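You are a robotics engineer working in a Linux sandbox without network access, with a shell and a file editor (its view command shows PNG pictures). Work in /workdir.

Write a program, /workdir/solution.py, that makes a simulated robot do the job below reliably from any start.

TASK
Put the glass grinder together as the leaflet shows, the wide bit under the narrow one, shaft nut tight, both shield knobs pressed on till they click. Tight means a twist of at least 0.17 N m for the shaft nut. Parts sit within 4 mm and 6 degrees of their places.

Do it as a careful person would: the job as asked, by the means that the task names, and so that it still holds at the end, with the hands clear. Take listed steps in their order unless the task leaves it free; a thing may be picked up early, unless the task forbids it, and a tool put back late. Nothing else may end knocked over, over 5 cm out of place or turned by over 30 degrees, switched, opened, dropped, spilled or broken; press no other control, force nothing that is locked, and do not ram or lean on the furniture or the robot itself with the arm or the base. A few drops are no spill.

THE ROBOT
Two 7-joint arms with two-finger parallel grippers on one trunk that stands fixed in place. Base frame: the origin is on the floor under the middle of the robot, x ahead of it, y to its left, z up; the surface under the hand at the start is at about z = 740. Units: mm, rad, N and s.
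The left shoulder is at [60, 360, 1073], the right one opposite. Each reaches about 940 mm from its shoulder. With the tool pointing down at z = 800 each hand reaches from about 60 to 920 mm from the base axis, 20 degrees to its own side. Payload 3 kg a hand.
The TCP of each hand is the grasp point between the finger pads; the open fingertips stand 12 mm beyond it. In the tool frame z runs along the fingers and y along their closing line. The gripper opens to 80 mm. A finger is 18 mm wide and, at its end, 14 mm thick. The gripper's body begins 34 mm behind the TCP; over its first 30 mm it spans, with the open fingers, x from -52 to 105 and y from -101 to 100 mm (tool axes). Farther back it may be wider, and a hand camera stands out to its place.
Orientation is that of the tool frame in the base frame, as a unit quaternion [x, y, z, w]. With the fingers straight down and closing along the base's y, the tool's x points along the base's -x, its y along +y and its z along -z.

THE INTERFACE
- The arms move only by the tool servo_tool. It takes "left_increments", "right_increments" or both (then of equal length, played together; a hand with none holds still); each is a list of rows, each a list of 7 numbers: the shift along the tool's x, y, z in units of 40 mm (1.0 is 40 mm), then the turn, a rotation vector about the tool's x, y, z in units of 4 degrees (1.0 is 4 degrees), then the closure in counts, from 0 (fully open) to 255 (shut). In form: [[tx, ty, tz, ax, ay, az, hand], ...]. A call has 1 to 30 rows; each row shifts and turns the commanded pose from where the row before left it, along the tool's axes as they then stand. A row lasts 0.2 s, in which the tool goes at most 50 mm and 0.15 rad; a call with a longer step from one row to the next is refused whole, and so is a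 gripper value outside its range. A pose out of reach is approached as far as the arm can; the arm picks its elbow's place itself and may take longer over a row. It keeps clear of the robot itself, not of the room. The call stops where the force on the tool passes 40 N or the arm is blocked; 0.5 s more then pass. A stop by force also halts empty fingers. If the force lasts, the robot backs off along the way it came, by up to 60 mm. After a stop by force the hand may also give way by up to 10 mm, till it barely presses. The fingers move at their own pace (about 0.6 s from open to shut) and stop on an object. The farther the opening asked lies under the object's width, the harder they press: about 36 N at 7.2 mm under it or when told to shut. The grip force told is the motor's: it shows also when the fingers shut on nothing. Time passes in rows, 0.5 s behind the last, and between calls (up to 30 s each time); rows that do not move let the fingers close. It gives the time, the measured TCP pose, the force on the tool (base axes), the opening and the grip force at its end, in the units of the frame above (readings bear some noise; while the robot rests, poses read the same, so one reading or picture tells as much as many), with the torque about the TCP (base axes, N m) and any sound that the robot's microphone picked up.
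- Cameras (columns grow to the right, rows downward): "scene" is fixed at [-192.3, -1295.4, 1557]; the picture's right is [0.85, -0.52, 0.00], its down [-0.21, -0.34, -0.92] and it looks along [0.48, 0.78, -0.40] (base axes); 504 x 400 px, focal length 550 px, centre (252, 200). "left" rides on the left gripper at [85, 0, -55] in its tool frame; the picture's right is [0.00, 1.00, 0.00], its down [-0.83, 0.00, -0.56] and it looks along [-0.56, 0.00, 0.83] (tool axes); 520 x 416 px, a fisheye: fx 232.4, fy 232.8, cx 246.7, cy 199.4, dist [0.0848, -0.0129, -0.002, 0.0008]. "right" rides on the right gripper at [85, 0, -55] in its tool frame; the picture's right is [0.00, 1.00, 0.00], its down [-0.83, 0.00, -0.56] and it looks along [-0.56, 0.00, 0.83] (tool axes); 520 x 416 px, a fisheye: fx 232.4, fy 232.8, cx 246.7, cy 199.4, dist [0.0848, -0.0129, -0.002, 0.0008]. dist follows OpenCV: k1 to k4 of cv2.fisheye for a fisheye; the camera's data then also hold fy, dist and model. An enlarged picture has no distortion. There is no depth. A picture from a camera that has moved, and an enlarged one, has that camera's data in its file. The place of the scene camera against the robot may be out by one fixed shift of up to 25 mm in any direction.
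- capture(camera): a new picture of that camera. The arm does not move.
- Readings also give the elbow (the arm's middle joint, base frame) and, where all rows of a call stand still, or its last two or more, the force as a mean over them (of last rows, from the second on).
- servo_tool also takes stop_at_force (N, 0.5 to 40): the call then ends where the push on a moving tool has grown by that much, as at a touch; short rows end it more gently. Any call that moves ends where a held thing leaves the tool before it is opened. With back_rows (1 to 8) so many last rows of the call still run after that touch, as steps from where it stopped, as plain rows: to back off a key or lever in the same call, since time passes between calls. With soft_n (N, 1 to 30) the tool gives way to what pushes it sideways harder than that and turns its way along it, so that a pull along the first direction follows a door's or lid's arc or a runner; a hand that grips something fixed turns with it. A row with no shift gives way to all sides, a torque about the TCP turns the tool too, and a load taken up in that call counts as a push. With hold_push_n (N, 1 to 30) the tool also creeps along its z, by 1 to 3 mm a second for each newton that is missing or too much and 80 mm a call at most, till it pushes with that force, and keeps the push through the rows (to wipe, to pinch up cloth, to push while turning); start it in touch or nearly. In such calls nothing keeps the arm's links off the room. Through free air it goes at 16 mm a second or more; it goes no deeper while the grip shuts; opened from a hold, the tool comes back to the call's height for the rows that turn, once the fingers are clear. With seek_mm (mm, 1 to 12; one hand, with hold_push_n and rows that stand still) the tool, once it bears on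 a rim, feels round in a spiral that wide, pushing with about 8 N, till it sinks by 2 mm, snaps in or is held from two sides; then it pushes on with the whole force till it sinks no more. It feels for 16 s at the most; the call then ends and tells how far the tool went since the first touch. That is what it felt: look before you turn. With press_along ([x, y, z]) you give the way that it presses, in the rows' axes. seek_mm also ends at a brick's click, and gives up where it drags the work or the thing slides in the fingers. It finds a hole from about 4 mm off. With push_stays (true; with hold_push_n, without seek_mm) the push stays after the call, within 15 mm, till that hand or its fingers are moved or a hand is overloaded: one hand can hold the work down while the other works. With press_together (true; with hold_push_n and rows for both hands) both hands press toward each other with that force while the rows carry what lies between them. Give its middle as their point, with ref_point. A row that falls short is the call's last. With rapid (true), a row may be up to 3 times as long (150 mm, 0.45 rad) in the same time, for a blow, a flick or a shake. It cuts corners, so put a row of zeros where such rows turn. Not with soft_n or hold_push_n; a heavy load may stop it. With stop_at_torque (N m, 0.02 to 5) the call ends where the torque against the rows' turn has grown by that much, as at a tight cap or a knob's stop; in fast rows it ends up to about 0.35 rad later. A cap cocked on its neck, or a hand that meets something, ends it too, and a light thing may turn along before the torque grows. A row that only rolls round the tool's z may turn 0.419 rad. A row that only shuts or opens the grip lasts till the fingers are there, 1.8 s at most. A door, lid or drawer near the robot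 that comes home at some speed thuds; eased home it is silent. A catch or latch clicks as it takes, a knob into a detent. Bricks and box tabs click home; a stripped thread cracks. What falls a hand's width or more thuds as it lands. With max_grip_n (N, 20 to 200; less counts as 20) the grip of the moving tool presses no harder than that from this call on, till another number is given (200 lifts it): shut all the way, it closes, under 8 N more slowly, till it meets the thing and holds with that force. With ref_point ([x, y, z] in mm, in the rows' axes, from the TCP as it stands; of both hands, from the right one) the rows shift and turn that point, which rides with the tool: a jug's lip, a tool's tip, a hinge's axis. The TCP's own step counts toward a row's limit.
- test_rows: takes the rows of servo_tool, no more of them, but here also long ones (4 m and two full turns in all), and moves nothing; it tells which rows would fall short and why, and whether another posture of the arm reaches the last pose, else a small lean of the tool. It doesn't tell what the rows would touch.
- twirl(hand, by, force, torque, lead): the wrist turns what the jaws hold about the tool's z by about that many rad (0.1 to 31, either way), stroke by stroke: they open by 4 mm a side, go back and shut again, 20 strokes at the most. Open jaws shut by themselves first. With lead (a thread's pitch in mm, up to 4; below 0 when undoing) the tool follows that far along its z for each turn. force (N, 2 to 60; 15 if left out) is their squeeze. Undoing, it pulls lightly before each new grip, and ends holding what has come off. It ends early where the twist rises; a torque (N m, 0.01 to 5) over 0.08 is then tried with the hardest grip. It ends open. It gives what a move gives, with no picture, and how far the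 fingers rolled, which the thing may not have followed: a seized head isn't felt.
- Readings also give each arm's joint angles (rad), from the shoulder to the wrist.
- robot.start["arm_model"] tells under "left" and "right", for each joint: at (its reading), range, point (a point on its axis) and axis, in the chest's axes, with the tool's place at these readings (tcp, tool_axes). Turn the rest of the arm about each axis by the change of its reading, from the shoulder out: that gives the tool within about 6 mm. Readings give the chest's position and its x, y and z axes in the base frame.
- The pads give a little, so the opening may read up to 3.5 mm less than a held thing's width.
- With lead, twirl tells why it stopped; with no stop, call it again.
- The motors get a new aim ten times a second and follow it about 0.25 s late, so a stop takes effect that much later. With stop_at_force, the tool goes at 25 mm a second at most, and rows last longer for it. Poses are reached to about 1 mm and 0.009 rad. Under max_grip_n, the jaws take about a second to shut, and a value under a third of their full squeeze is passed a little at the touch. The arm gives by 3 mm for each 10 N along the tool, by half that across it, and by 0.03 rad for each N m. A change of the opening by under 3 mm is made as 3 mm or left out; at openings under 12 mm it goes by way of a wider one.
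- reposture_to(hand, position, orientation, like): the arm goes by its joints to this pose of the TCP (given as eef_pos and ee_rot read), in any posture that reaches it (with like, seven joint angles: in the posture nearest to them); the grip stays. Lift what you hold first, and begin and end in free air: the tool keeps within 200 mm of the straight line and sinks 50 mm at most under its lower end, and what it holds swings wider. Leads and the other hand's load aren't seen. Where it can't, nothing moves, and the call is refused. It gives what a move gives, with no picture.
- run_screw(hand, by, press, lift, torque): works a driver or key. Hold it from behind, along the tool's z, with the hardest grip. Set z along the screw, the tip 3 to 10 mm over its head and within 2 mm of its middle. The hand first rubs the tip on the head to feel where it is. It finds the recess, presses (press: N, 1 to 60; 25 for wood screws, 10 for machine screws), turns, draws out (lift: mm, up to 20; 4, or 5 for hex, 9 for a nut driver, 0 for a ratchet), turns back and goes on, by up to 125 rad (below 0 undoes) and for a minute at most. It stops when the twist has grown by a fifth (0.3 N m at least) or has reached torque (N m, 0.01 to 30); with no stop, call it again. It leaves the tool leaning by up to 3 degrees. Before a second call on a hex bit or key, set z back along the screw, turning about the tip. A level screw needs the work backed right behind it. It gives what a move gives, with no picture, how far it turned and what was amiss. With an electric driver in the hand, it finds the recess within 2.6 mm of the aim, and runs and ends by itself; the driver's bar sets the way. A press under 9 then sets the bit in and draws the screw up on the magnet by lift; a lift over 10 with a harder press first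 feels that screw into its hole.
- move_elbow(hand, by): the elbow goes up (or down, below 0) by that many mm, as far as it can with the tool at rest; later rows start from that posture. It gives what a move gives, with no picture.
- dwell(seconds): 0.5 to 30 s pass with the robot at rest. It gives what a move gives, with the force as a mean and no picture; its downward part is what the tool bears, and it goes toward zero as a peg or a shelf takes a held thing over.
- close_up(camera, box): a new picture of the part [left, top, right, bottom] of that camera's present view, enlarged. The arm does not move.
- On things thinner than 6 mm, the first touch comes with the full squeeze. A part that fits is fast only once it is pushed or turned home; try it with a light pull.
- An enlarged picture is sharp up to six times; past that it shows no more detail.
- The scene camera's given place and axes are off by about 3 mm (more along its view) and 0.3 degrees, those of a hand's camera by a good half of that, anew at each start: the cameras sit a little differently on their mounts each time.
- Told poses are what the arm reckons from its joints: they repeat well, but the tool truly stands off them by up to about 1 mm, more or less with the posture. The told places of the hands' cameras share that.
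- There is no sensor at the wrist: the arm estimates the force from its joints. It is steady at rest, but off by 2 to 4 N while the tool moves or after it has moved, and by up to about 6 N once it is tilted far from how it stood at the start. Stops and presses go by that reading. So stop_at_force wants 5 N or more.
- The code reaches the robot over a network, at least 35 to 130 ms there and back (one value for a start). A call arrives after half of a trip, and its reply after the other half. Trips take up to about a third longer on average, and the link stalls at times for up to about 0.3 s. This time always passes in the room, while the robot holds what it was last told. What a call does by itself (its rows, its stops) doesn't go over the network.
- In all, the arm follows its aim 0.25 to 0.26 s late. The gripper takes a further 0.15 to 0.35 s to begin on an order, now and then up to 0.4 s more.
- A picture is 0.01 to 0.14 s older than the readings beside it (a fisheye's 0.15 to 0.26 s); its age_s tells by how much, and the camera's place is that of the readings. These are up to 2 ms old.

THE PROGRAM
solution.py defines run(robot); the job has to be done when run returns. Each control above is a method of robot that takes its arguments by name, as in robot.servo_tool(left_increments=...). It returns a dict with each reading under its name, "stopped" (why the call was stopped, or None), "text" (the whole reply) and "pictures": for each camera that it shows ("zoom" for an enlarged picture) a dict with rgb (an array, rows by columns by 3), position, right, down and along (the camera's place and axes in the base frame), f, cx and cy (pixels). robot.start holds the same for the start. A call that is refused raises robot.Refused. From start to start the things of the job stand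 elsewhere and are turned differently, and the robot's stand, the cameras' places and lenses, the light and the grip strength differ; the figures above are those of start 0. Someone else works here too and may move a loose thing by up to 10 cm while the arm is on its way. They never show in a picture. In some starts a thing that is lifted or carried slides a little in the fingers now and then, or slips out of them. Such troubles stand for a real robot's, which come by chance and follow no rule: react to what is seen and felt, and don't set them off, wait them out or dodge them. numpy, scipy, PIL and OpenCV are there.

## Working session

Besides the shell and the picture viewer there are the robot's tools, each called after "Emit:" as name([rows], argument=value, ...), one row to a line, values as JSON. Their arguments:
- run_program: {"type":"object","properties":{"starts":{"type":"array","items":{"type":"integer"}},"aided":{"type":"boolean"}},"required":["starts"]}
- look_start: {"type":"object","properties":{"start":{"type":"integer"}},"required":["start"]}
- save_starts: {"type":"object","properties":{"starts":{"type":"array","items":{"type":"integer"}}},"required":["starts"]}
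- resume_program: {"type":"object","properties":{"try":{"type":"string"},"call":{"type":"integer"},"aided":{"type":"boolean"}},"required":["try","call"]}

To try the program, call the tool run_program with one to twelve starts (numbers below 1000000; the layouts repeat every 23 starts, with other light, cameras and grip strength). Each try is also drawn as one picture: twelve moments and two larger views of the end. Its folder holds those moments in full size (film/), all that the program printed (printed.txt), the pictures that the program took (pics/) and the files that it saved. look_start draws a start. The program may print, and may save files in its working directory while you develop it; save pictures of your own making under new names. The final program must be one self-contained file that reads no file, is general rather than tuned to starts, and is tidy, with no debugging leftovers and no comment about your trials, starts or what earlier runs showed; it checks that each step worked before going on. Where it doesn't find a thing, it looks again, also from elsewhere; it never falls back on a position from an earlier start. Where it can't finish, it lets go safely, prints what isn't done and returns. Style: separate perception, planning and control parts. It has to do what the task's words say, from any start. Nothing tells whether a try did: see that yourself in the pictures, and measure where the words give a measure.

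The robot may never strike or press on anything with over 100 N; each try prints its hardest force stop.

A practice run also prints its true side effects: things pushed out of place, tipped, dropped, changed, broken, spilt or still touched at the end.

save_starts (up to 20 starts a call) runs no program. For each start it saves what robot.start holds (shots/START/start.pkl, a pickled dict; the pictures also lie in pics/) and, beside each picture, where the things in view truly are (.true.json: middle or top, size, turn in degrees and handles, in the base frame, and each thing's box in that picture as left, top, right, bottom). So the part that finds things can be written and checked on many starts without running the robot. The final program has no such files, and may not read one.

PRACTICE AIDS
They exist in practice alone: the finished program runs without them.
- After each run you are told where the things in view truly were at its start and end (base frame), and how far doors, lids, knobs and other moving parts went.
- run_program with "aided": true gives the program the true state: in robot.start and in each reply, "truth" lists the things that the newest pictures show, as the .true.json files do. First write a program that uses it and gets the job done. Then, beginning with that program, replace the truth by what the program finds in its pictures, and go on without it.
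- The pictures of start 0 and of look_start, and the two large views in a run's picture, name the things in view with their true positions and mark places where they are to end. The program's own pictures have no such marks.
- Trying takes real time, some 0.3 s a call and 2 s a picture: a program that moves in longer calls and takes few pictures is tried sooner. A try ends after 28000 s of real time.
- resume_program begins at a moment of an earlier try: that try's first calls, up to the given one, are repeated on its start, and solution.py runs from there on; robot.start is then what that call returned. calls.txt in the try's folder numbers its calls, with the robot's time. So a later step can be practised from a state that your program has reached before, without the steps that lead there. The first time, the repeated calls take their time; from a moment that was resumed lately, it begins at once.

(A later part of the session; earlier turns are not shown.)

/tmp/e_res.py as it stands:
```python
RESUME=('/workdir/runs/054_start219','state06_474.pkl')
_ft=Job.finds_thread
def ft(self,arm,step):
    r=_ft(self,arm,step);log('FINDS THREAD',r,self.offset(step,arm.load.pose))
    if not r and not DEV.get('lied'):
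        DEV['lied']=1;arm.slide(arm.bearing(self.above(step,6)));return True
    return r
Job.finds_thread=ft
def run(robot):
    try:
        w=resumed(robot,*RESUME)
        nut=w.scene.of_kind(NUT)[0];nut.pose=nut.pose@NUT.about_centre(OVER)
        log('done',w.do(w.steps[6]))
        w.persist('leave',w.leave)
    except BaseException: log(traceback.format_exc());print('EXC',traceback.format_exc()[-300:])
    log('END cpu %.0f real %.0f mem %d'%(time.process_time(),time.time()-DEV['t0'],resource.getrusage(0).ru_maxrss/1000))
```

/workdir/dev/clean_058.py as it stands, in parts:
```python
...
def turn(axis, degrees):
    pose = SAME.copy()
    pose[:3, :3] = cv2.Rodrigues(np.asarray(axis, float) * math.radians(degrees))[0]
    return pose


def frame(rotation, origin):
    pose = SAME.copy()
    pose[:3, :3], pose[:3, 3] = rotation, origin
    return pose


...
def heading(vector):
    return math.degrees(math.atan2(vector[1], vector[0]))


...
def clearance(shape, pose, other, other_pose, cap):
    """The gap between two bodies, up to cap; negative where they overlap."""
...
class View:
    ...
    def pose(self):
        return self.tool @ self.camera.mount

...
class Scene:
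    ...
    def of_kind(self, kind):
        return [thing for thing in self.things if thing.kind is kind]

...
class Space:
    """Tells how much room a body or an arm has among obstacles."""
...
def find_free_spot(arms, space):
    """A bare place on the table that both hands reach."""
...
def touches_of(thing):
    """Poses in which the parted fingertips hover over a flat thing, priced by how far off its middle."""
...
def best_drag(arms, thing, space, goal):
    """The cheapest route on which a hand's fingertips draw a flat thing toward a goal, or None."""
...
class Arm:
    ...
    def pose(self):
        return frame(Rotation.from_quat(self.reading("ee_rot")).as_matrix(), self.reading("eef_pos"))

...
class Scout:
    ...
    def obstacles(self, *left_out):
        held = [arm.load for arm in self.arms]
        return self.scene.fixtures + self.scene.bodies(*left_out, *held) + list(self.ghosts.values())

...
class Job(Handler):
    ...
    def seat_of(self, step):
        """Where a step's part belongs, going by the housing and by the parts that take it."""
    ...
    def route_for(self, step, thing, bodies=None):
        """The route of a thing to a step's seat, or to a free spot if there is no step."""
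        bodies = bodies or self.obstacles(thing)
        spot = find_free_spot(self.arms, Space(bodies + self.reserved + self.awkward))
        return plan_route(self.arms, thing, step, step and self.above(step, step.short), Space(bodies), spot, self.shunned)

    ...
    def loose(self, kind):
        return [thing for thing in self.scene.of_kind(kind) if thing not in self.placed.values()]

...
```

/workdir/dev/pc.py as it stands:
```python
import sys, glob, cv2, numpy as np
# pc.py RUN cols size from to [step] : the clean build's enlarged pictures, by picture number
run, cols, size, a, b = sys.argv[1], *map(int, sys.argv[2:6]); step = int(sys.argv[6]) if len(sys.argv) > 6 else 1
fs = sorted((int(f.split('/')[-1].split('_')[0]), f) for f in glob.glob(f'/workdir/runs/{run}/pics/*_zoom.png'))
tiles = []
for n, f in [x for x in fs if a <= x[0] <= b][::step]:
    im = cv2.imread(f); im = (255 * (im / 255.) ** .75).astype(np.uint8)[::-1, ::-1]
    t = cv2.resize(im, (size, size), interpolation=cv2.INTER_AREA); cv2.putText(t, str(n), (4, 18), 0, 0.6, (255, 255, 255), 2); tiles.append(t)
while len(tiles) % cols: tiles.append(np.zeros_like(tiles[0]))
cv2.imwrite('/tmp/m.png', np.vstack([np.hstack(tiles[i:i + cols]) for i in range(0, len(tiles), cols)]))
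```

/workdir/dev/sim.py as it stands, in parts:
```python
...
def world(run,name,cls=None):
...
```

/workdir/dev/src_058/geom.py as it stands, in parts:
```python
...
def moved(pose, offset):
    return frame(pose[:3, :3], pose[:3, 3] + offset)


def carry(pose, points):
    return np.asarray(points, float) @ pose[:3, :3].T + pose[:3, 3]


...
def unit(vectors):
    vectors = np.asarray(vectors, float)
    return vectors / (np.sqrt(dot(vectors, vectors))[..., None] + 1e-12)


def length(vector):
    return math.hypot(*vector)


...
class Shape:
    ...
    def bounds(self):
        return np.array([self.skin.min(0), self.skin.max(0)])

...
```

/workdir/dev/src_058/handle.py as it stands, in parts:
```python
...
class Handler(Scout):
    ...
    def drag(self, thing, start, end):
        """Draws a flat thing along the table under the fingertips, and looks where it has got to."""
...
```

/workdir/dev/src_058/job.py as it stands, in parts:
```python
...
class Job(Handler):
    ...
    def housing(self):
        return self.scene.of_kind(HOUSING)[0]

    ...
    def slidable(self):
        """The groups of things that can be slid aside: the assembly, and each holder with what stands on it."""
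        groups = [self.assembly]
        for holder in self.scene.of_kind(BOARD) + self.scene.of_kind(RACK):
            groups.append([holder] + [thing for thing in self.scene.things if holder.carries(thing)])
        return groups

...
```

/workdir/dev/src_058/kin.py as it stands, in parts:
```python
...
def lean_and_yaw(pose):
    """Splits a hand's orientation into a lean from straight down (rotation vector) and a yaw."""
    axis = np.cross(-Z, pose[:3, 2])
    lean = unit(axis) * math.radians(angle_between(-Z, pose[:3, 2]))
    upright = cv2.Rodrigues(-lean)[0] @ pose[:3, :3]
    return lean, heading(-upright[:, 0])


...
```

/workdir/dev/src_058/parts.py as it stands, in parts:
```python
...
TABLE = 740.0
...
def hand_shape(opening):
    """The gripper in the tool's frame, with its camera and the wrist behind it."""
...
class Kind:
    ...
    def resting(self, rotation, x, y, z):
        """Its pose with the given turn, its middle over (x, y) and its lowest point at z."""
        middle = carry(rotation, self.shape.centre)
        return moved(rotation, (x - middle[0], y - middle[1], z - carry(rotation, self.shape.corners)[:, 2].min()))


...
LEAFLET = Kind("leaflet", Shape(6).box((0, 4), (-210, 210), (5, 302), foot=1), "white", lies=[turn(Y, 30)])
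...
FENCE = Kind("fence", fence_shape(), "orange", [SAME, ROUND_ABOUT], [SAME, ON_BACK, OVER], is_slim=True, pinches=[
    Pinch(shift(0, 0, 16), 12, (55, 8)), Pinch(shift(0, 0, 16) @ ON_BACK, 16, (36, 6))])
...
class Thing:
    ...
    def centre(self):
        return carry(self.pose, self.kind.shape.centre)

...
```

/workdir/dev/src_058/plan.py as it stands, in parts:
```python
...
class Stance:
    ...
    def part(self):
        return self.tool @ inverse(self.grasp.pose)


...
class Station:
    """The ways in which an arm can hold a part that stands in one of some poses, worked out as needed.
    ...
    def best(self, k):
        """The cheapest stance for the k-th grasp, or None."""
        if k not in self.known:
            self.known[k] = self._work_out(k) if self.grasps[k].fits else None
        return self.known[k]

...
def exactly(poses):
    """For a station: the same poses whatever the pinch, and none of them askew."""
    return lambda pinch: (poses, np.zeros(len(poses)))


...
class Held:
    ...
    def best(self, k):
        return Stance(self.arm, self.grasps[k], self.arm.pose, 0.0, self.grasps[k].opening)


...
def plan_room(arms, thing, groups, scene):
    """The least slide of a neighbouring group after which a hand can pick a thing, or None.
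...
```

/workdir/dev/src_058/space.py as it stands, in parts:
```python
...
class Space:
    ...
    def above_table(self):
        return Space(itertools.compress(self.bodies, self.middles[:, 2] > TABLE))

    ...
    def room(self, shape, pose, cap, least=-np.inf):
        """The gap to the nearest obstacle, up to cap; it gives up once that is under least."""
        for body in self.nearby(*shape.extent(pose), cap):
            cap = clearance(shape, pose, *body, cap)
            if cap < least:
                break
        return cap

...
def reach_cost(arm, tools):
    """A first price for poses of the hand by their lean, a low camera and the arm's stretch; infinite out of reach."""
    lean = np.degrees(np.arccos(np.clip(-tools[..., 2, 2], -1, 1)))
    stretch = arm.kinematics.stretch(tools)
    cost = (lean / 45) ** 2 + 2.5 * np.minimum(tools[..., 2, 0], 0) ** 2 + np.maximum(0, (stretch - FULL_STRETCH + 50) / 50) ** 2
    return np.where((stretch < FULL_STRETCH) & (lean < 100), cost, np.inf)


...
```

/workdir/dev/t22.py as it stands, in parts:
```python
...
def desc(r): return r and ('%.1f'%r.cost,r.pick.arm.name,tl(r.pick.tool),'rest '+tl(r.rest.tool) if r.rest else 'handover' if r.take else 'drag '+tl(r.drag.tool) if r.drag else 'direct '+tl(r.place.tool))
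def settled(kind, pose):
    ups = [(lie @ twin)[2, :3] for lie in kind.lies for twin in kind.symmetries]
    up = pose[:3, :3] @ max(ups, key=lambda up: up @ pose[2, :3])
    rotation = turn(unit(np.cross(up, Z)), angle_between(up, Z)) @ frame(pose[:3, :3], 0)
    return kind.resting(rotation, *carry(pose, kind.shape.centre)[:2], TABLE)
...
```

```bash
cd /workdir/dev; python3 pc.py 059_start129 8 190 660 770; cat res.sh; cat e5.py | head -70
```

```text
#!/bin/sh
# usage: res.sh run stateprefix  -> builds solution.py that resumes there, prints call number
cd /workdir/dev
f=$(basename $(ls ../runs/$1/state$2_*.pkl | head -1))
sed "s|^RESUME=None|RESUME=('/workdir/runs/$1','$f')|" ${3:-e5.py} > /tmp/e_res.py
./mk.sh log.py /tmp/e_res.py; echo $f
RESUME=None
def run(robot):
    try:
        w=resumed(robot,*RESUME) if RESUME else Job(robot)
        if not RESUME: w.persist('survey',w.survey)
        if not RESUME or w.at=='CC': w.persist('clear',w.clear_the_way)
        for step in w.steps:
            if not w.do(step) and step not in w.placed:
                log('FAILED',step.name);dump_job(w,'failed%02d_%d.pkl'%(w.steps.index(step),DEV['calls']));break
        w.persist('leave',w.leave)
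        log('not done:',[s.name for s in w.steps if not w.is_done(s)]);dump_job(w,'end.pkl')
    except BaseException: log(traceback.format_exc());print('EXC',traceback.format_exc()[-300:])
    log('END cpu %.0f real %.0f mem %d'%(time.process_time(),time.time()-DEV['t0'],resource.getrusage(0).ru_maxrss/1000))
```

View /tmp/m.png

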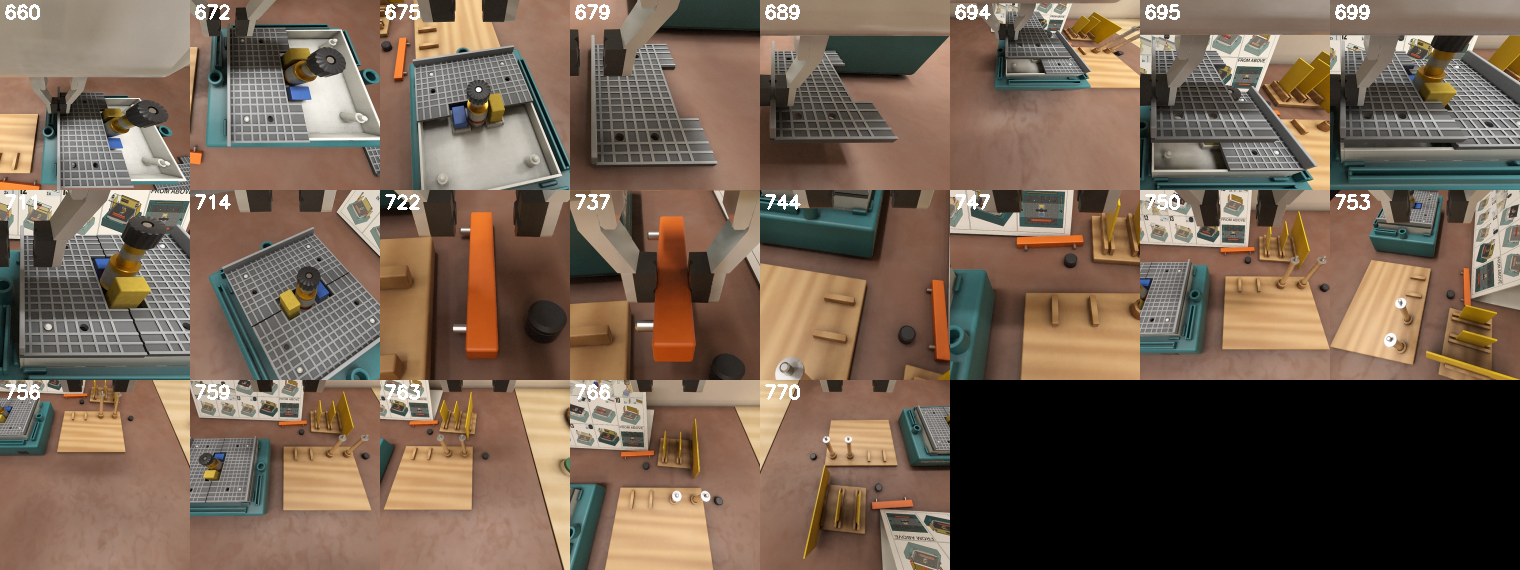

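```bash
cd /workdir/runs; ls -d 04[4-9]_* 05*_* | wc -l; cat 04[4-9]_*/printed.txt 05[0-4]_*/printed.txt 05[7-9]_*/printed.txt 2>/dev/null | grep -E "not in the fingers|has slipped" | sed 's/^[^:]*: //' | sort | uniq -c | sort -rn; grep -l "wide guard is not in the fingers\|wide guard has slipped" */printed.txt; grep -l "no hand can" 04[4-9]*/printed.txt 05*/printed.txt
```

```text
99
     14 the work grid is not in the fingers
     13 the narrow guard is not in the fingers
     10 the wick sponge has slipped
     10 the eye shield is not in the fingers
      8 the wide bit is not in the fingers
      7 the wick sponge is not in the fingers
      7 the shaft seal is not in the fingers
      7 the narrow bit is not in the fingers
      7 the filler block is not in the fingers
      6 the water tray is not in the fingers
      6 the fence is not in the fingers
      5 the shaft nut is not in the fingers
      3 the shield knob is not in the fingers
      1 the wide guard is not in the fingers
      1 the shield post is not in the fingers
051_start204/printed.txt
044_start5/printed.txt
046_start31/printed.txt
048_start48/printed.txt
052_start200/printed.txt
052_start210/printed.txt
053_start28/printed.txt
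055_start219/printed.txt
059_start129/printed.txt
## context 9
e10.py = dev runner with injected drops (STEPS, DROPS, RANDOM_DROPS), goes on after failed steps. 041: tip grasp of flat narrow guard works (table and board).
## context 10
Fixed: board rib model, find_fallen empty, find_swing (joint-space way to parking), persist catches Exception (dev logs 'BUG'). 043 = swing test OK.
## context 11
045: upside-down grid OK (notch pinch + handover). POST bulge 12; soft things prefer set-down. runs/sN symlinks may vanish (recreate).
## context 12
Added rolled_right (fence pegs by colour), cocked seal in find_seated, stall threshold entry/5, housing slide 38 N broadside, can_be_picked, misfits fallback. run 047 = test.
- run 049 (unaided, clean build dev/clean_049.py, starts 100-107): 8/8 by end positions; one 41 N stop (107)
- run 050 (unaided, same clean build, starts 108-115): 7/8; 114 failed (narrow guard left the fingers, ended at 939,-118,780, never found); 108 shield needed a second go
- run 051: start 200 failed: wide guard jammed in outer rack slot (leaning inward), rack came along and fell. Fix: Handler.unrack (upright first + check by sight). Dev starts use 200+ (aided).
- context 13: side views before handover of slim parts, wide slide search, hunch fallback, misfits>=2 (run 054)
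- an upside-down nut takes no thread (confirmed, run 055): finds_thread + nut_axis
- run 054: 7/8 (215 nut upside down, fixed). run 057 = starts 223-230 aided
```

```bash
cd /workdir; ls -d runs/*start221 runs/*start106 runs/*start14 runs/*start37 2>/dev/null; sed -n '/^class Thing/,/^class Scene/p' src/*.py | head -70; sed -n '/^def find_walls/,/^def leaflet_stand/p' src/survey.py
```

```text
runs/036_start14
runs/042_start14
runs/046_start37
runs/049_start106
runs/054_start221
class Thing:
    """One piece of the kit, and where it is thought to be."""
    kind: Kind
    pose: np.ndarray

    @property
    def centre(self):
        return carry(self.pose, self.kind.shape.centre)

    @property
    def body(self):
        return self.kind.shape, self.pose

    @property
    def is_flat_guard(self):
        return self.kind in (WIDE_GUARD, NARROW_GUARD) and abs(self.pose[2, 1]) > 0.9

    def carries(self, other):
        """Does another thing rest on its base, and not on the table?"""
        low, high = self.kind.shape.boxes[0]
        middle = carry(inverse(self.pose), other.centre)[:2]
        lowest = carry(inverse(self.pose) @ other.pose, other.kind.shape.corners)[:, 2].min()
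        return (middle > low[:2]).all() and (middle < high[:2]).all() and abs(lowest - high[2]) < 5

    def has_in_slot(self, other):
        return other.kind.wobble > 1 and self.carries(other) and abs(other.pose[:3, 1] @ self.pose[:3, 1]) > 0.99
from space import *

# ======================================================================
# PLANNING: grasps, and routes from where a part lies to its seat
# ======================================================================

PAD = np.array([(x, 0, z) for x in np.arange(-8.5, 9) for z in np.arange(-5.5, 12)])
PAD_WEIGHTS = np.clip((9 - np.maximum(abs(PAD[:, 0]), abs(PAD[:, 2] - 3))) / 2.5, 0, 1)
LEAST_ROOM = 1.2
HOVER = 4.0


@dataclass(eq=False)
class Grasp:
    """A pose of the hand in a part's frame."""
    kind: Kind
    pose: np.ndarray
    pinch: Pinch
    cost: float = 0.0
    is_by_tips: bool = False

    @property
    def width(self):
        return self.pinch.width

    @property
    def opening(self):
        return min(max(round(self.width + self.pinch.bulge) + 9, 13), 80)

    def fits(self):
        """Does the hand, shut and open, touch the part with its pads alone?"""
        return all(clearance(hand_shape(opening), self.pose, self.kind.shape, SAME, 2.0) >= LEAST_ROOM
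                   for opening in (round(self.width) + 4, self.opening))


@dataclass
class Stance:
    """An arm that holds a part somewhere, and how wide its fingers part there."""
    arm: object
    grasp: Grasp
    tool: np.ndarray
    cost: float
    opening: int
def find_walls(scene, views):
    """Bounds the table by where its colour ends, and stands walls at its far and left edges."""
    cells = scene.cells(8.0)
    top = votes(cells, "table", views, []) > 0.4
    for axis in (0, 1):
        ticks = np.moveaxis(cells[..., axis], axis, 0)[:, 0][top.sum(1 - axis) >= 12]
        scene.high[axis] = ticks.max()
    stand_walls(scene)


def stand_walls(scene):
    far, left = scene.high
    for xs, ys, zs in (((far, far + 200), (-1500, left + 200), (0, 2500)), ((-500, far), (left, left + 200), (0, 2500)),
                       ((240, far), (-1500, left), (TABLE - 200, TABLE))):
        scene.fixtures.append((Shape(400).box(xs, ys, zs, weight=0), SAME))


def find_leaflet(scene, views):
    """The pose of the leaflet, which stands facing the robot, and how well the pictures agree."""
    found = [(None, 0.0)]
    for spot in likely_spots(scene, LEAFLET, views, 130, ())[:3]:
        near = [view for view in views if view.shows(view.project(spot + ring(12) * 170)).any()]
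        poses = [LEAFLET.resting(turn(Z, yaw) @ LEAFLET.lies[0], *spot[:2], TABLE + 4.5) for yaw in range(-12, 13, 2)]
        found.append(search(LEAFLET, poses, patch(130, 6, X, Y), near, [], 6, belief((15, 15, 2), (0.1, 0.5, 5)), 4))
    return best_of(found)


def leaflet_stand(leaflet):
```

```bash
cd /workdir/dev
cat > t70.py <<'EOF'
from t22 import *
def staged(run, upto):
    w=world(run,'scene.pkl',Job)[0]
    for step in w.steps[:upto]:
        th=w.loose(step.kind)[0];th.pose=w.seat_of(step);w.placed[step]=th
    return w
if __name__=='__main__':
    w=staged('054_start221',9)
    lf=w.scene.of_kind(LEAFLET)[0];print('leaflet',lf.pose[:3,3].round(),heading(lf.pose[:3,1]))
    th=w.loose(FENCE)[0];print(th.centre.round(),th.pose[:3,:3].round(2))
    th.pose=FENCE.resting(turn(Z,8)@frame(th.pose[:3,:3],0),817,-5,TABLE);print(th.centre.round(),th.pose[:3,:3].round(2))
    for t in w.scene.things:
        if t not in w.placed.values(): print(t.kind.name,t.centre.round(),round(clearance(*th.body,*t.body,60.0),1))
    t=time.time();print(desc(w.route_for(w.steps[9],th)),time.time()-t)
    sp=Space(w.obstacles(th));spot=find_free_spot(w.arms,sp);print(spot,len(touches_of(th)))
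    t=time.time();r=best_drag(w.arms,th,sp,spot);print(desc(r),time.time()-t)
EOF
python3 t70.py; sed -n '/^class Kind/,/^class Step/p' ../src/parts.py | head -90; sed -n 76,90p ../src/parts.py
```

```text
leaflet [839. 171. 739.] 87.00163545487526
[745.   3. 746.] [[ 0.08 -0.    1.  ]
 [ 1.    0.   -0.08]
 [-0.    1.    0.  ]]
[817.  -5. 746.] [[-0.06 -0.    1.  ]
 [ 1.    0.    0.06]
 [-0.    1.    0.  ]]
leaflet [914. 167. 873.] -0.4
housing [626. 190. 815.] 60.0
board [629. -86. 756.] 60.0
shield post [ 689. -121.  818.] 60.0
shield post [ 690. -176.  818.] 60.0
rack [ 825. -143.  754.] 14.8
wide guard [ 822. -187.  795.] 60.0
narrow guard [ 824. -141.  795.] 60.0
narrow guard [829. -96. 795.] 35.0
eye shield [565. 659. 750.] 60.0
fence [817.  -5. 746.] -0.0
shield knob [ 687. -243.  748.] 60.0
shield knob [780. -37. 748.] 18.1
None 2.5929927825927734
[380.   5. 740.] 168
None 1.9933412075042725
class Kind:
    """What is known about one sort of thing.

    Twins are turns that leave it the same, lies the ways it can rest; bears tells that things can lie on it, coloured
    how much of its rim shows its colour, squeeze by how many mm the fingers close on it if it is soft, and wobble by
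    how many degrees it may lean about its x where it stands. A slim one shows only its edge to the hand that holds it.
    """
    name: str
    shape: Shape
    colour: str
    twins: list = field(default_factory=lambda: [np.eye(4)])
    lies: list = field(default_factory=lambda: [np.eye(4)])
    pinches: list = field(default_factory=list)
    is_round: bool = False
    is_slim: bool = False
    bears: bool = False
    coloured: float = 0.6
    squeeze: float = math.inf
    wobble: float = 0.4

    @property
    def is_soft(self):
        return math.isfinite(self.squeeze)

    @property
    def can_be_set_down(self):
        return self.shape.radius < 30

    def about_centre(self, rotation):
        return shift(*self.shape.centre) @ rotation @ shift(*-self.shape.centre)

    def symmetries(self):
        spins = [turn(Z, angle) for angle in range(0, 360, 15 if self.is_round else 360)]
        return np.array([self.about_centre(spin @ twin) for twin in self.twins for spin in spins])

    def gap(self, a, b):
        """Distance and angle between two poses, as far as they can be told apart."""
        distance = length(carry(a, self.shape.centre) - carry(b, self.shape.centre))
        if self.is_round:
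            return distance, min(angle_between((a @ twin)[:3, 2], b[:3, 2]) for twin in self.twins)
        return distance, min(gap(a @ twin, b)[1] for twin in self.twins)

    def lie_of(self, pose):
        """The way of resting that is nearest to a pose."""
        return max((lie @ twin for lie in self.lies for twin in self.symmetries), key=lambda lie: lie[2, :3] @ pose[2, :3])

    def resting(self, rotation, x, y, z):
        """Its pose with the given turn, its middle over (x, y) and its lowest point at z."""
        middle = carry(rotation, self.shape.centre)
        return moved(rotation, (x - middle[0], y - middle[1], z - carry(rotation, self.shape.corners)[:, 2].min()))


ROUND_ABOUT, OVER, ON_BACK, ON_END = turn(Z, 180), turn(X, 180), turn(X, 90), turn(Y, 90)
BOX_TWINS = [SAME, ROUND_ABOUT, OVER, turn(Y, 180)]
ACROSS = turn(Z, 90)


def round_kind(name, shape, colour, twins, lies, **rest):
    width, _, height = shape.bounds[1] - shape.bounds[0]
    middle = shift(0, 0, height / 2)
    pinches = [Pinch(middle, round(width + 0.2), (0, height / 2 - 0.5)),
               Pinch(middle @ ON_BACK, height, (0.4 * width, 0.4 * width), 1.0)]
    return Kind(name, shape, colour, twins, lies, pinches, True, **rest)


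def block_kind(name, colour, x, y, z, rounding, lies=(SAME, ON_BACK, ON_END), **rest):
    middle = shift(0, 0, z / 2)
    pinches = [Pinch(middle, y, (x / 2, z / 2)), Pinch(middle @ ACROSS, x, (y / 2, z / 2)),
               Pinch(middle @ ON_BACK, z, (x / 2, y / 2))]
    return Kind(name, block_shape(x, y, z, rounding), colour, BOX_TWINS, lies,
                [pinch for pinch in pinches if pinch.width < 70], **rest)


LEAFLET = Kind("leaflet", Shape(6).box((0, 4), (-210, 210), (5, 302), foot=1), "white", lies=[turn(Y, 30)])
HOUSING = Kind("housing", housing_shape(), "teal", bears=True, pinches=[
    Pinch(shift(0, 0, 122) @ turn(Z, yaw), 8, (0, 26)) for yaw in range(0, 180, 30)])
BOARD = Kind("board", board_shape(), "wood", bears=True, pinches=[
    Pinch(shift(0, 112.5 + 25 * a, 19.5), 8, (20, 5.5)) for a in SIDES])
RACK = Kind("rack", rack_shape(), "wood", [SAME, ROUND_ABOUT], bears=True, pinches=[
    Pinch(shift(0, slot, 20), 16, (42, 8)) for slot in (0, 45)])
TRAY = Kind("water tray", tray_shape(), "white", [SAME, ROUND_ABOUT], bears=True, coloured=0.4, pinches=[
    Pinch(shift(0, 73.5, 14), 3, (60, 10)), Pinch(shift(88.5, 0, 14) @ ACROSS, 3, (45, 10))])
GRID = Kind("work grid", grid_shape(), "grey", lies=[SAME, turn(Y, 188)], bears=True, pinches=[
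    Pinch(shift(42.5, 0, 11) @ ACROSS, 4, (75, 6)), Pinch(shift(8.1, 0, 7.6) @ turn(Y, -8) @ ACROSS, 74.4, (8, 2.5), 9.0)])
SHIELD = Kind("eye shield", shield_shape(), "grey", [SAME, ROUND_ABOUT], bears=True, pinches=[
    Pinch(shift(0, 0, 12), 12, (30, 8)), Pinch(shift(0, 0, 12) @ ACROSS, 60, (6, 8), 1.5)])
SEAL = round_kind("shaft seal", ring_shape(12, 8, 0.9, 4.15, 0.1), "red", [SAME, OVER], [SAME, ON_END], squeeze=3.0)
WIDE_BIT = round_kind("wide bit", ring_shape(12.55, 25, 0.5, 4.2, 1, (4, 21)), "brass", [SAME, OVER], [SAME, ON_END])
NARROW_BIT = round_kind("narrow bit", ring_shape(8.5, 20, 0.5, 4.2, 1, (7, 13)), "brass", [SAME, OVER], [SAME, ON_END])
def block_shape(x, y, z, rounding):
    return Shape(1.5).box((-x / 2, x / 2), (-y / 2, y / 2), (0, z), rounding, foot=1)


def bar_shape():
    return Shape(1.5).box((-55, 55), (-6, 6), (8, 24), 1, foot=1)


def fence_shape():
    shape = bar_shape()
    for a in SIDES:
        shape.turned([(0, 0), (2.75, 0), (2.75, 8), (0, 8)], (40 * a, 0))
    return shape
```

```bash
cd /workdir/dev; cat > t71.py <<'EOF'
from t70 import *
w=staged('054_start221',9)
th=w.loose(FENCE)[0];th.pose=FENCE.resting(turn(Z,8)@frame(th.pose[:3,:3],0),817,-5,TABLE)
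sp=Space(w.obstacles(th));spot=find_free_spot(w.arms,sp);touches=touches_of(th);space=sp.above_table();shape=th.kind.shape
home=unit((spot-th.centre)*(1,1,0));least=min(8.0, space.room(shape, th.pose, 8.0) - 1);print(least)
for swing in range(-80,81,20):
    poses=(moved(th.pose, carry(turn(Z, swing), home) * far) for far in range(10, 151, 10))
    print(swing,len(list(itertools.takewhile(lambda pose: space.room(shape, pose, 8.0) >= least, poses))),end='; ')
print()
for arm in w.arms:
    st=Station(arm,space,exactly(th.pose[None]),touches)
    ok=[st.best(k) for k in range(len(touches)) if st.bounds[k]<np.inf and st.best(k)]
    print(arm.name,np.isfinite(st.bounds).sum(),len(ok),[tl(s.tool) for s in ok[:4]])
names={id(t.kind.shape):t.kind.name for t in w.scene.things}
import collections;c=collections.Counter()
for g in touches:
    tool=th.pose@g.pose;l,y=lean_and_yaw(tool)
    bad=tuple(sorted({names.get(id(s),'fix') for s,p in space.bodies if clearance(hand_shape(g.opening),tool,s,p,5.0)<1.2}))
    c[(round(y/45)*45,round(np.degrees(length(l))),bad,g.fits,bool(np.isfinite(reach_cost(w.arms[1],tool[None])[0])))]+=1
for k,v in sorted(c.items()): print(k,v)
EOF
python3 t71.py; sed -n '/^def hand_shape/,/^def arm_bodies/p' ../src/*.py | head -40;  sed -n '/^def reach_cost/,/^def joint_cost/p' ../src/*.py | head -30; sed -n '/^def tool_pose/,/^def /p' ../src/*.py | head -12
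```

```text
-1.3735581476620489
-80 15; -60 15; -40 3; -20 2; 0 2; 20 2; 40 2; 60 1; 80 1; 
left 51 0 []
right 55 1 ['[820.  17. 771.] yaw 168 lean 35']
(-180, 0, ('fix', 'leaflet'), True, False) 6
(-180, 0, ('fix', 'leaflet', 'narrow guard'), True, False) 12
(-180, 20, ('leaflet',), True, False) 5
(-180, 20, ('leaflet', 'narrow guard'), True, False) 1
(-180, 20, ('leaflet', 'narrow guard'), True, True) 12
(-180, 35, ('leaflet', 'narrow guard'), True, True) 1
(-180, 35, ('narrow guard',), True, True) 10
(-180, 35, ('narrow guard', 'shield post'), True, True) 2
(-180, 35, ('work grid',), True, True) 5
(-180, 46, ('housing', 'narrow guard'), True, True) 4
(-180, 46, ('housing', 'narrow guard', 'shield post'), True, True) 2
(-180, 46, ('housing', 'water tray', 'work grid'), True, True) 5
(-180, 46, ('narrow guard',), True, True) 3
(-180, 46, ('narrow guard', 'shield post'), True, True) 4
(0, 0, (), True, False) 6
(0, 0, ('leaflet', 'narrow guard'), True, False) 4
(0, 0, ('narrow guard',), True, False) 11
(0, 20, ('fix', 'leaflet'), True, False) 2
(0, 20, ('fix', 'leaflet', 'narrow guard'), True, False) 7
(0, 20, ('leaflet',), True, False) 4
(0, 20, ('leaflet', 'narrow guard'), True, False) 8
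(0, 35, ('fix', 'leaflet'), True, False) 6
(0, 35, ('fix', 'leaflet', 'narrow guard'), True, False) 15
(0, 46, ('fix', 'leaflet'), True, False) 8
(0, 46, ('fix', 'leaflet', 'narrow guard'), True, False) 13
(180, 0, ('fix', 'leaflet'), True, False) 1
(180, 0, ('leaflet', 'narrow guard'), True, False) 2
(180, 20, ('leaflet',), True, False) 1
(180, 20, ('leaflet', 'narrow guard'), True, False) 1
(180, 20, ('leaflet', 'narrow guard'), True, True) 1
(180, 35, (), True, True) 1
(180, 35, ('narrow guard',), True, True) 2
(180, 46, (), True, True) 1
(180, 46, ('water tray', 'work grid'), True, True) 2
def hand_shape(opening):
    """The gripper in the tool's frame, with its camera and the wrist behind it."""
    shape = Shape(3.0)
    for a in SIDES:
        for half, inner, outer, zs in ((9, 0, 14, (-6, 12)), (10, 4, 21, (-16, -6)), (10.5, 9, 26.5, (-34, -16))):
            shape.box((-half, half), (a * (opening / 2 + inner), a * (opening / 2 + outer)), zs, weight=0)
    for xs, half, zs in (((-21, 21), 101, (-52, -34)), ((-26, 26), 104, (-75, -52)), ((-33, 33), 104, (-115, -75)),
                         ((-52, -24), 18, (-82, -45)), ((71, 106), 14, (-82, -48)), ((26, 80), 6, (-98, -64)),
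                         ((-47, 47), 90, (-160, -112))):
        shape.box(xs, (-half, half), zs, weight=0)
    return shape.turned([(0, -260), (50, -260), (50, -160), (0, -160)], weight=0)


def pads_shapes(opening):
    """The black pads as plain blocks, and those of their edges that the hand's camera sees sharply."""
    blocks, edges = Shape(1.0), Shape(1.0)
    for a in SIDES:
        blocks.box((-8.8, 8.8), (a * (opening / 2 + 0.7), a * (opening / 2 + 9.5)), (-5.6, 9.25), foot=1)
        for ends in (((8.8, 9.5, -4.5), (8.8, 9.5, 7.3)), ((8.8, 2, 9.25), (8.8, 8.3, 9.25)), ((-8.8, 1.5, -5.6), (-8.8, 6, -5.6))):
            edges.line(*(ends + Y * opening / 2) * (1, a, 1), X, -Z)
    edges.skin = blocks.skin
    return blocks, edges


@dataclass(eq=False)
class Pinch:
    """Two faces by which a part can be held.

    Its frame closes along y; half is its extent along x and z; the part is wider by bulge on the fingers' way there.
    """
    pose: np.ndarray
    width: float
    half: tuple
    cost: float = 0.0
    bulge: float = 0.0

    @property
    def is_thin(self):
        """Are its faces the mere edges of a plate?"""
        return 0 < self.half[0] < 2
def reach_cost(arm, tools):
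    """A first price for poses of the hand by their lean, a low camera and the arm's stretch; infinite out of reach."""
    lean = np.degrees(np.arccos(np.clip(-tools[..., 2, 2], -1, 1)))
    stretch = arm.kinematics.stretch(tools)
    cost = (lean / 45) ** 2 + 2.5 * np.minimum(tools[..., 2, 0], 0) ** 2 + np.maximum(0, (stretch - FULL_STRETCH + 50) / 50) ** 2
    return np.where((stretch < FULL_STRETCH) & (lean < 100), cost, np.inf)


def joint_cost(spare):
def tool_pose(position, yaw=0.0, lean=0.0):
    """A hand over a point; its camera looks toward yaw, and lean tips the fingers that way."""
    return shift(*position) @ turn(Z, yaw) @ turn(Y, -lean) @ DOWNWARD


def lean_and_yaw(pose):
```

```bash
cd /workdir/dev; cat > t72.py <<'EOF'
from t70 import *
import glob
def solve(w,step,th):
    tags=[]
    for k in range(7):
        r=w.route_for(step,th)
        if not r:
            room=plan_room(w.arms,th,w.slidable(),w.scene)
            if not room: return tags+['NONE']
            group,way,bl=room;tags.append('slide-'+group[0].kind.name)
            for b in bl: w.scene.things.remove(b)
            for t in group: t.pose=moved(t.pose,way)
            continue
        tags.append(tag(r))
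        if r.rest: th.pose=settled(th.kind,r.rest.part)
        elif r.drag: tags[-1]+='(%.0f)'%length(r.drag.part[:3,3]-th.pose[:3,3]);th.pose=r.drag.part
        else: return tags
    return tags+['LOOP']
def sample(run,k,seed):
    rng=np.random.default_rng(seed);w=staged(run,k);step=w.steps[k];th=w.loose(step.kind)[0]
    sp=Space(w.obstacles(th)).above_table();a,b=th.centre,w.housing.centre
    while 1:
        p=(a+(b-a)*rng.uniform(0,1)**2)[:2]+rng.normal(0,55,2)
        lie=step.kind.lies[1 if step.kind is not FENCE else rng.choice([1,1,2])]
        th.pose=step.kind.resting(turn(Z,rng.uniform(0,360))@lie,*p,TABLE)
        if sp.room(*th.body,3.0)>0: return w,step,th
if __name__=='__main__':
    k=int(sys.argv[1]);runs=sorted(os.path.basename(os.path.dirname(f)) for f in glob.glob('/workdir/runs/05[1247]_*/scene.pkl'))
    only=[int(x) for x in sys.argv[3:]]
    for seed in only or range(int(sys.argv[2])):
        run=runs[seed%len(runs)];w,step,th=sample(run,k,seed);c=th.centre.round();t=time.time()
        print(seed,run,c,'>'.join(solve(w,step,th)),'%.0fs'%(time.time()-t),flush=True)
EOF
sed -i '1a import os' t72.py; export OMP_NUM_THREADS=1; (timeout 560 python3 t72.py 9 70 > /tmp/f9.txt 2>&1 &) ; timeout 560 python3 t72.py 11 70 > /tmp/f11.txt 2>&1; sleep 5; for f in /tmp/f9.txt /tmp/f11.txt; do wc -l $f; grep -E "NONE|LOOP|slide|Error" $f; done
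```

```text
67 /tmp/f9.txt
1 051_start114 [ 728. -288.  746.] slide-board>rh6 12s
4 051_start202 [809. -21. 752.] slide-rack>rh8 62s
7 051_start205 [623.  67. 746.] slide-housing>rh5 14s
12 052_start209 [ 785. -140.  746.] NONE 98s
20 054_start219 [929. -41. 746.] NONE 1s
29 057_start228 [777.  40. 752.] slide-housing>lh8 13s
31 057_start230 [743.  28. 746.] slide-housing>lh7 20s
39 051_start205 [588.  49. 746.] slide-housing>lh7 14s
40 052_start200 [ 681. -225.  752.] slide-board>rh6 18s
42 052_start207 [722.  37. 752.] slide-housing>lh9 14s
43 052_start208 [ 824. -110.  746.] slide-rack>rh7 34s
45 052_start210 [559.  99. 746.] slide-housing>rh7 14s
52 054_start219 [729.  24. 752.] slide-rack>lh10 49s
58 057_start225 [786.  23. 746.] slide-housing>lh9 19s
68 /tmp/f11.txt
0 051_start108 [730.  27. 742.] rd21(30)>slide-housing>lh9 19s
1 051_start114 [816. -71. 742.] rd22(50)>rd22(30)>slide-housing>lh7 15s
8 052_start200 [953. -92. 742.] NONE 1s
11 052_start208 [ 955. -152.  742.] NONE 1s
14 052_start211 [786.  25. 742.] ld26(30)>slide-housing>lr14>rh6 18s
15 052_start28 [ 750. -120.  742.] rd20(50)>slide-housing>rh6 17s
16 054_start211 [765.   1. 742.] slide-housing>rh6 10s
18 054_start217 [ 965. -185.  742.] NONE 1s
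20 054_start219 [801. 120. 742.] slide-housing>lh10 8s
21 054_start220 [800. -59. 742.] slide-housing>rh10 11s
25 057_start224 [ 957. -158.  742.] NONE 1s
26 057_start225 [849. -44. 742.] slide-rack>rh8 15s
28 057_start227 [ 816. -103.  742.] rd25(70)>slide-board>rh7 11s
31 057_start230 [780.  51. 742.] ld23(80)>slide-housing>rh8 21s
32 051_start108 [720.  21. 742.] slide-housing>lr14>rh6 17s
34 051_start200 [778.  75. 742.] NONE 4s
37 051_start203 [ 797. -171.  742.] rd20(60)>slide-board>rh6 13s
39 051_start205 [775.   2. 742.] rd23(40)>slide-board>rh6 20s
46 052_start211 [774.  46. 742.] slide-housing>l8 9s
48 054_start211 [ 961. -170.  742.] NONE 1s
52 054_start219 [778.  85. 742.] ld21(40)>slide-board>lh8 9s
53 054_start220 [778. -58. 742.] slide-housing>rh7 11s
54 054_start221 [792.  63. 742.] ld23(50)>slide-housing>lh6 12s
55 054_start222 [793.  21. 742.] NONE 2s
56 057_start223 [758. 119. 742.] slide-housing>l7 7s
58 057_start225 [810.   7. 742.] slide-housing>l8 11s
59 057_start226 [ 763. -154.  742.] rd20(30)>slide-rack>rh7 15s
63 057_start230 [ 739. -149.  742.] rd21(30)>slide-board>rh9 24s
64 051_start108 [722.  14. 742.] slide-board>rh8 15s
65 051_start114 [ 801. -119.  742.] rd21(30)>slide-board>rh8 9s
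67 051_start201 [ 754. -179.  742.] rd21(70)>slide-board>rh8 12s
```

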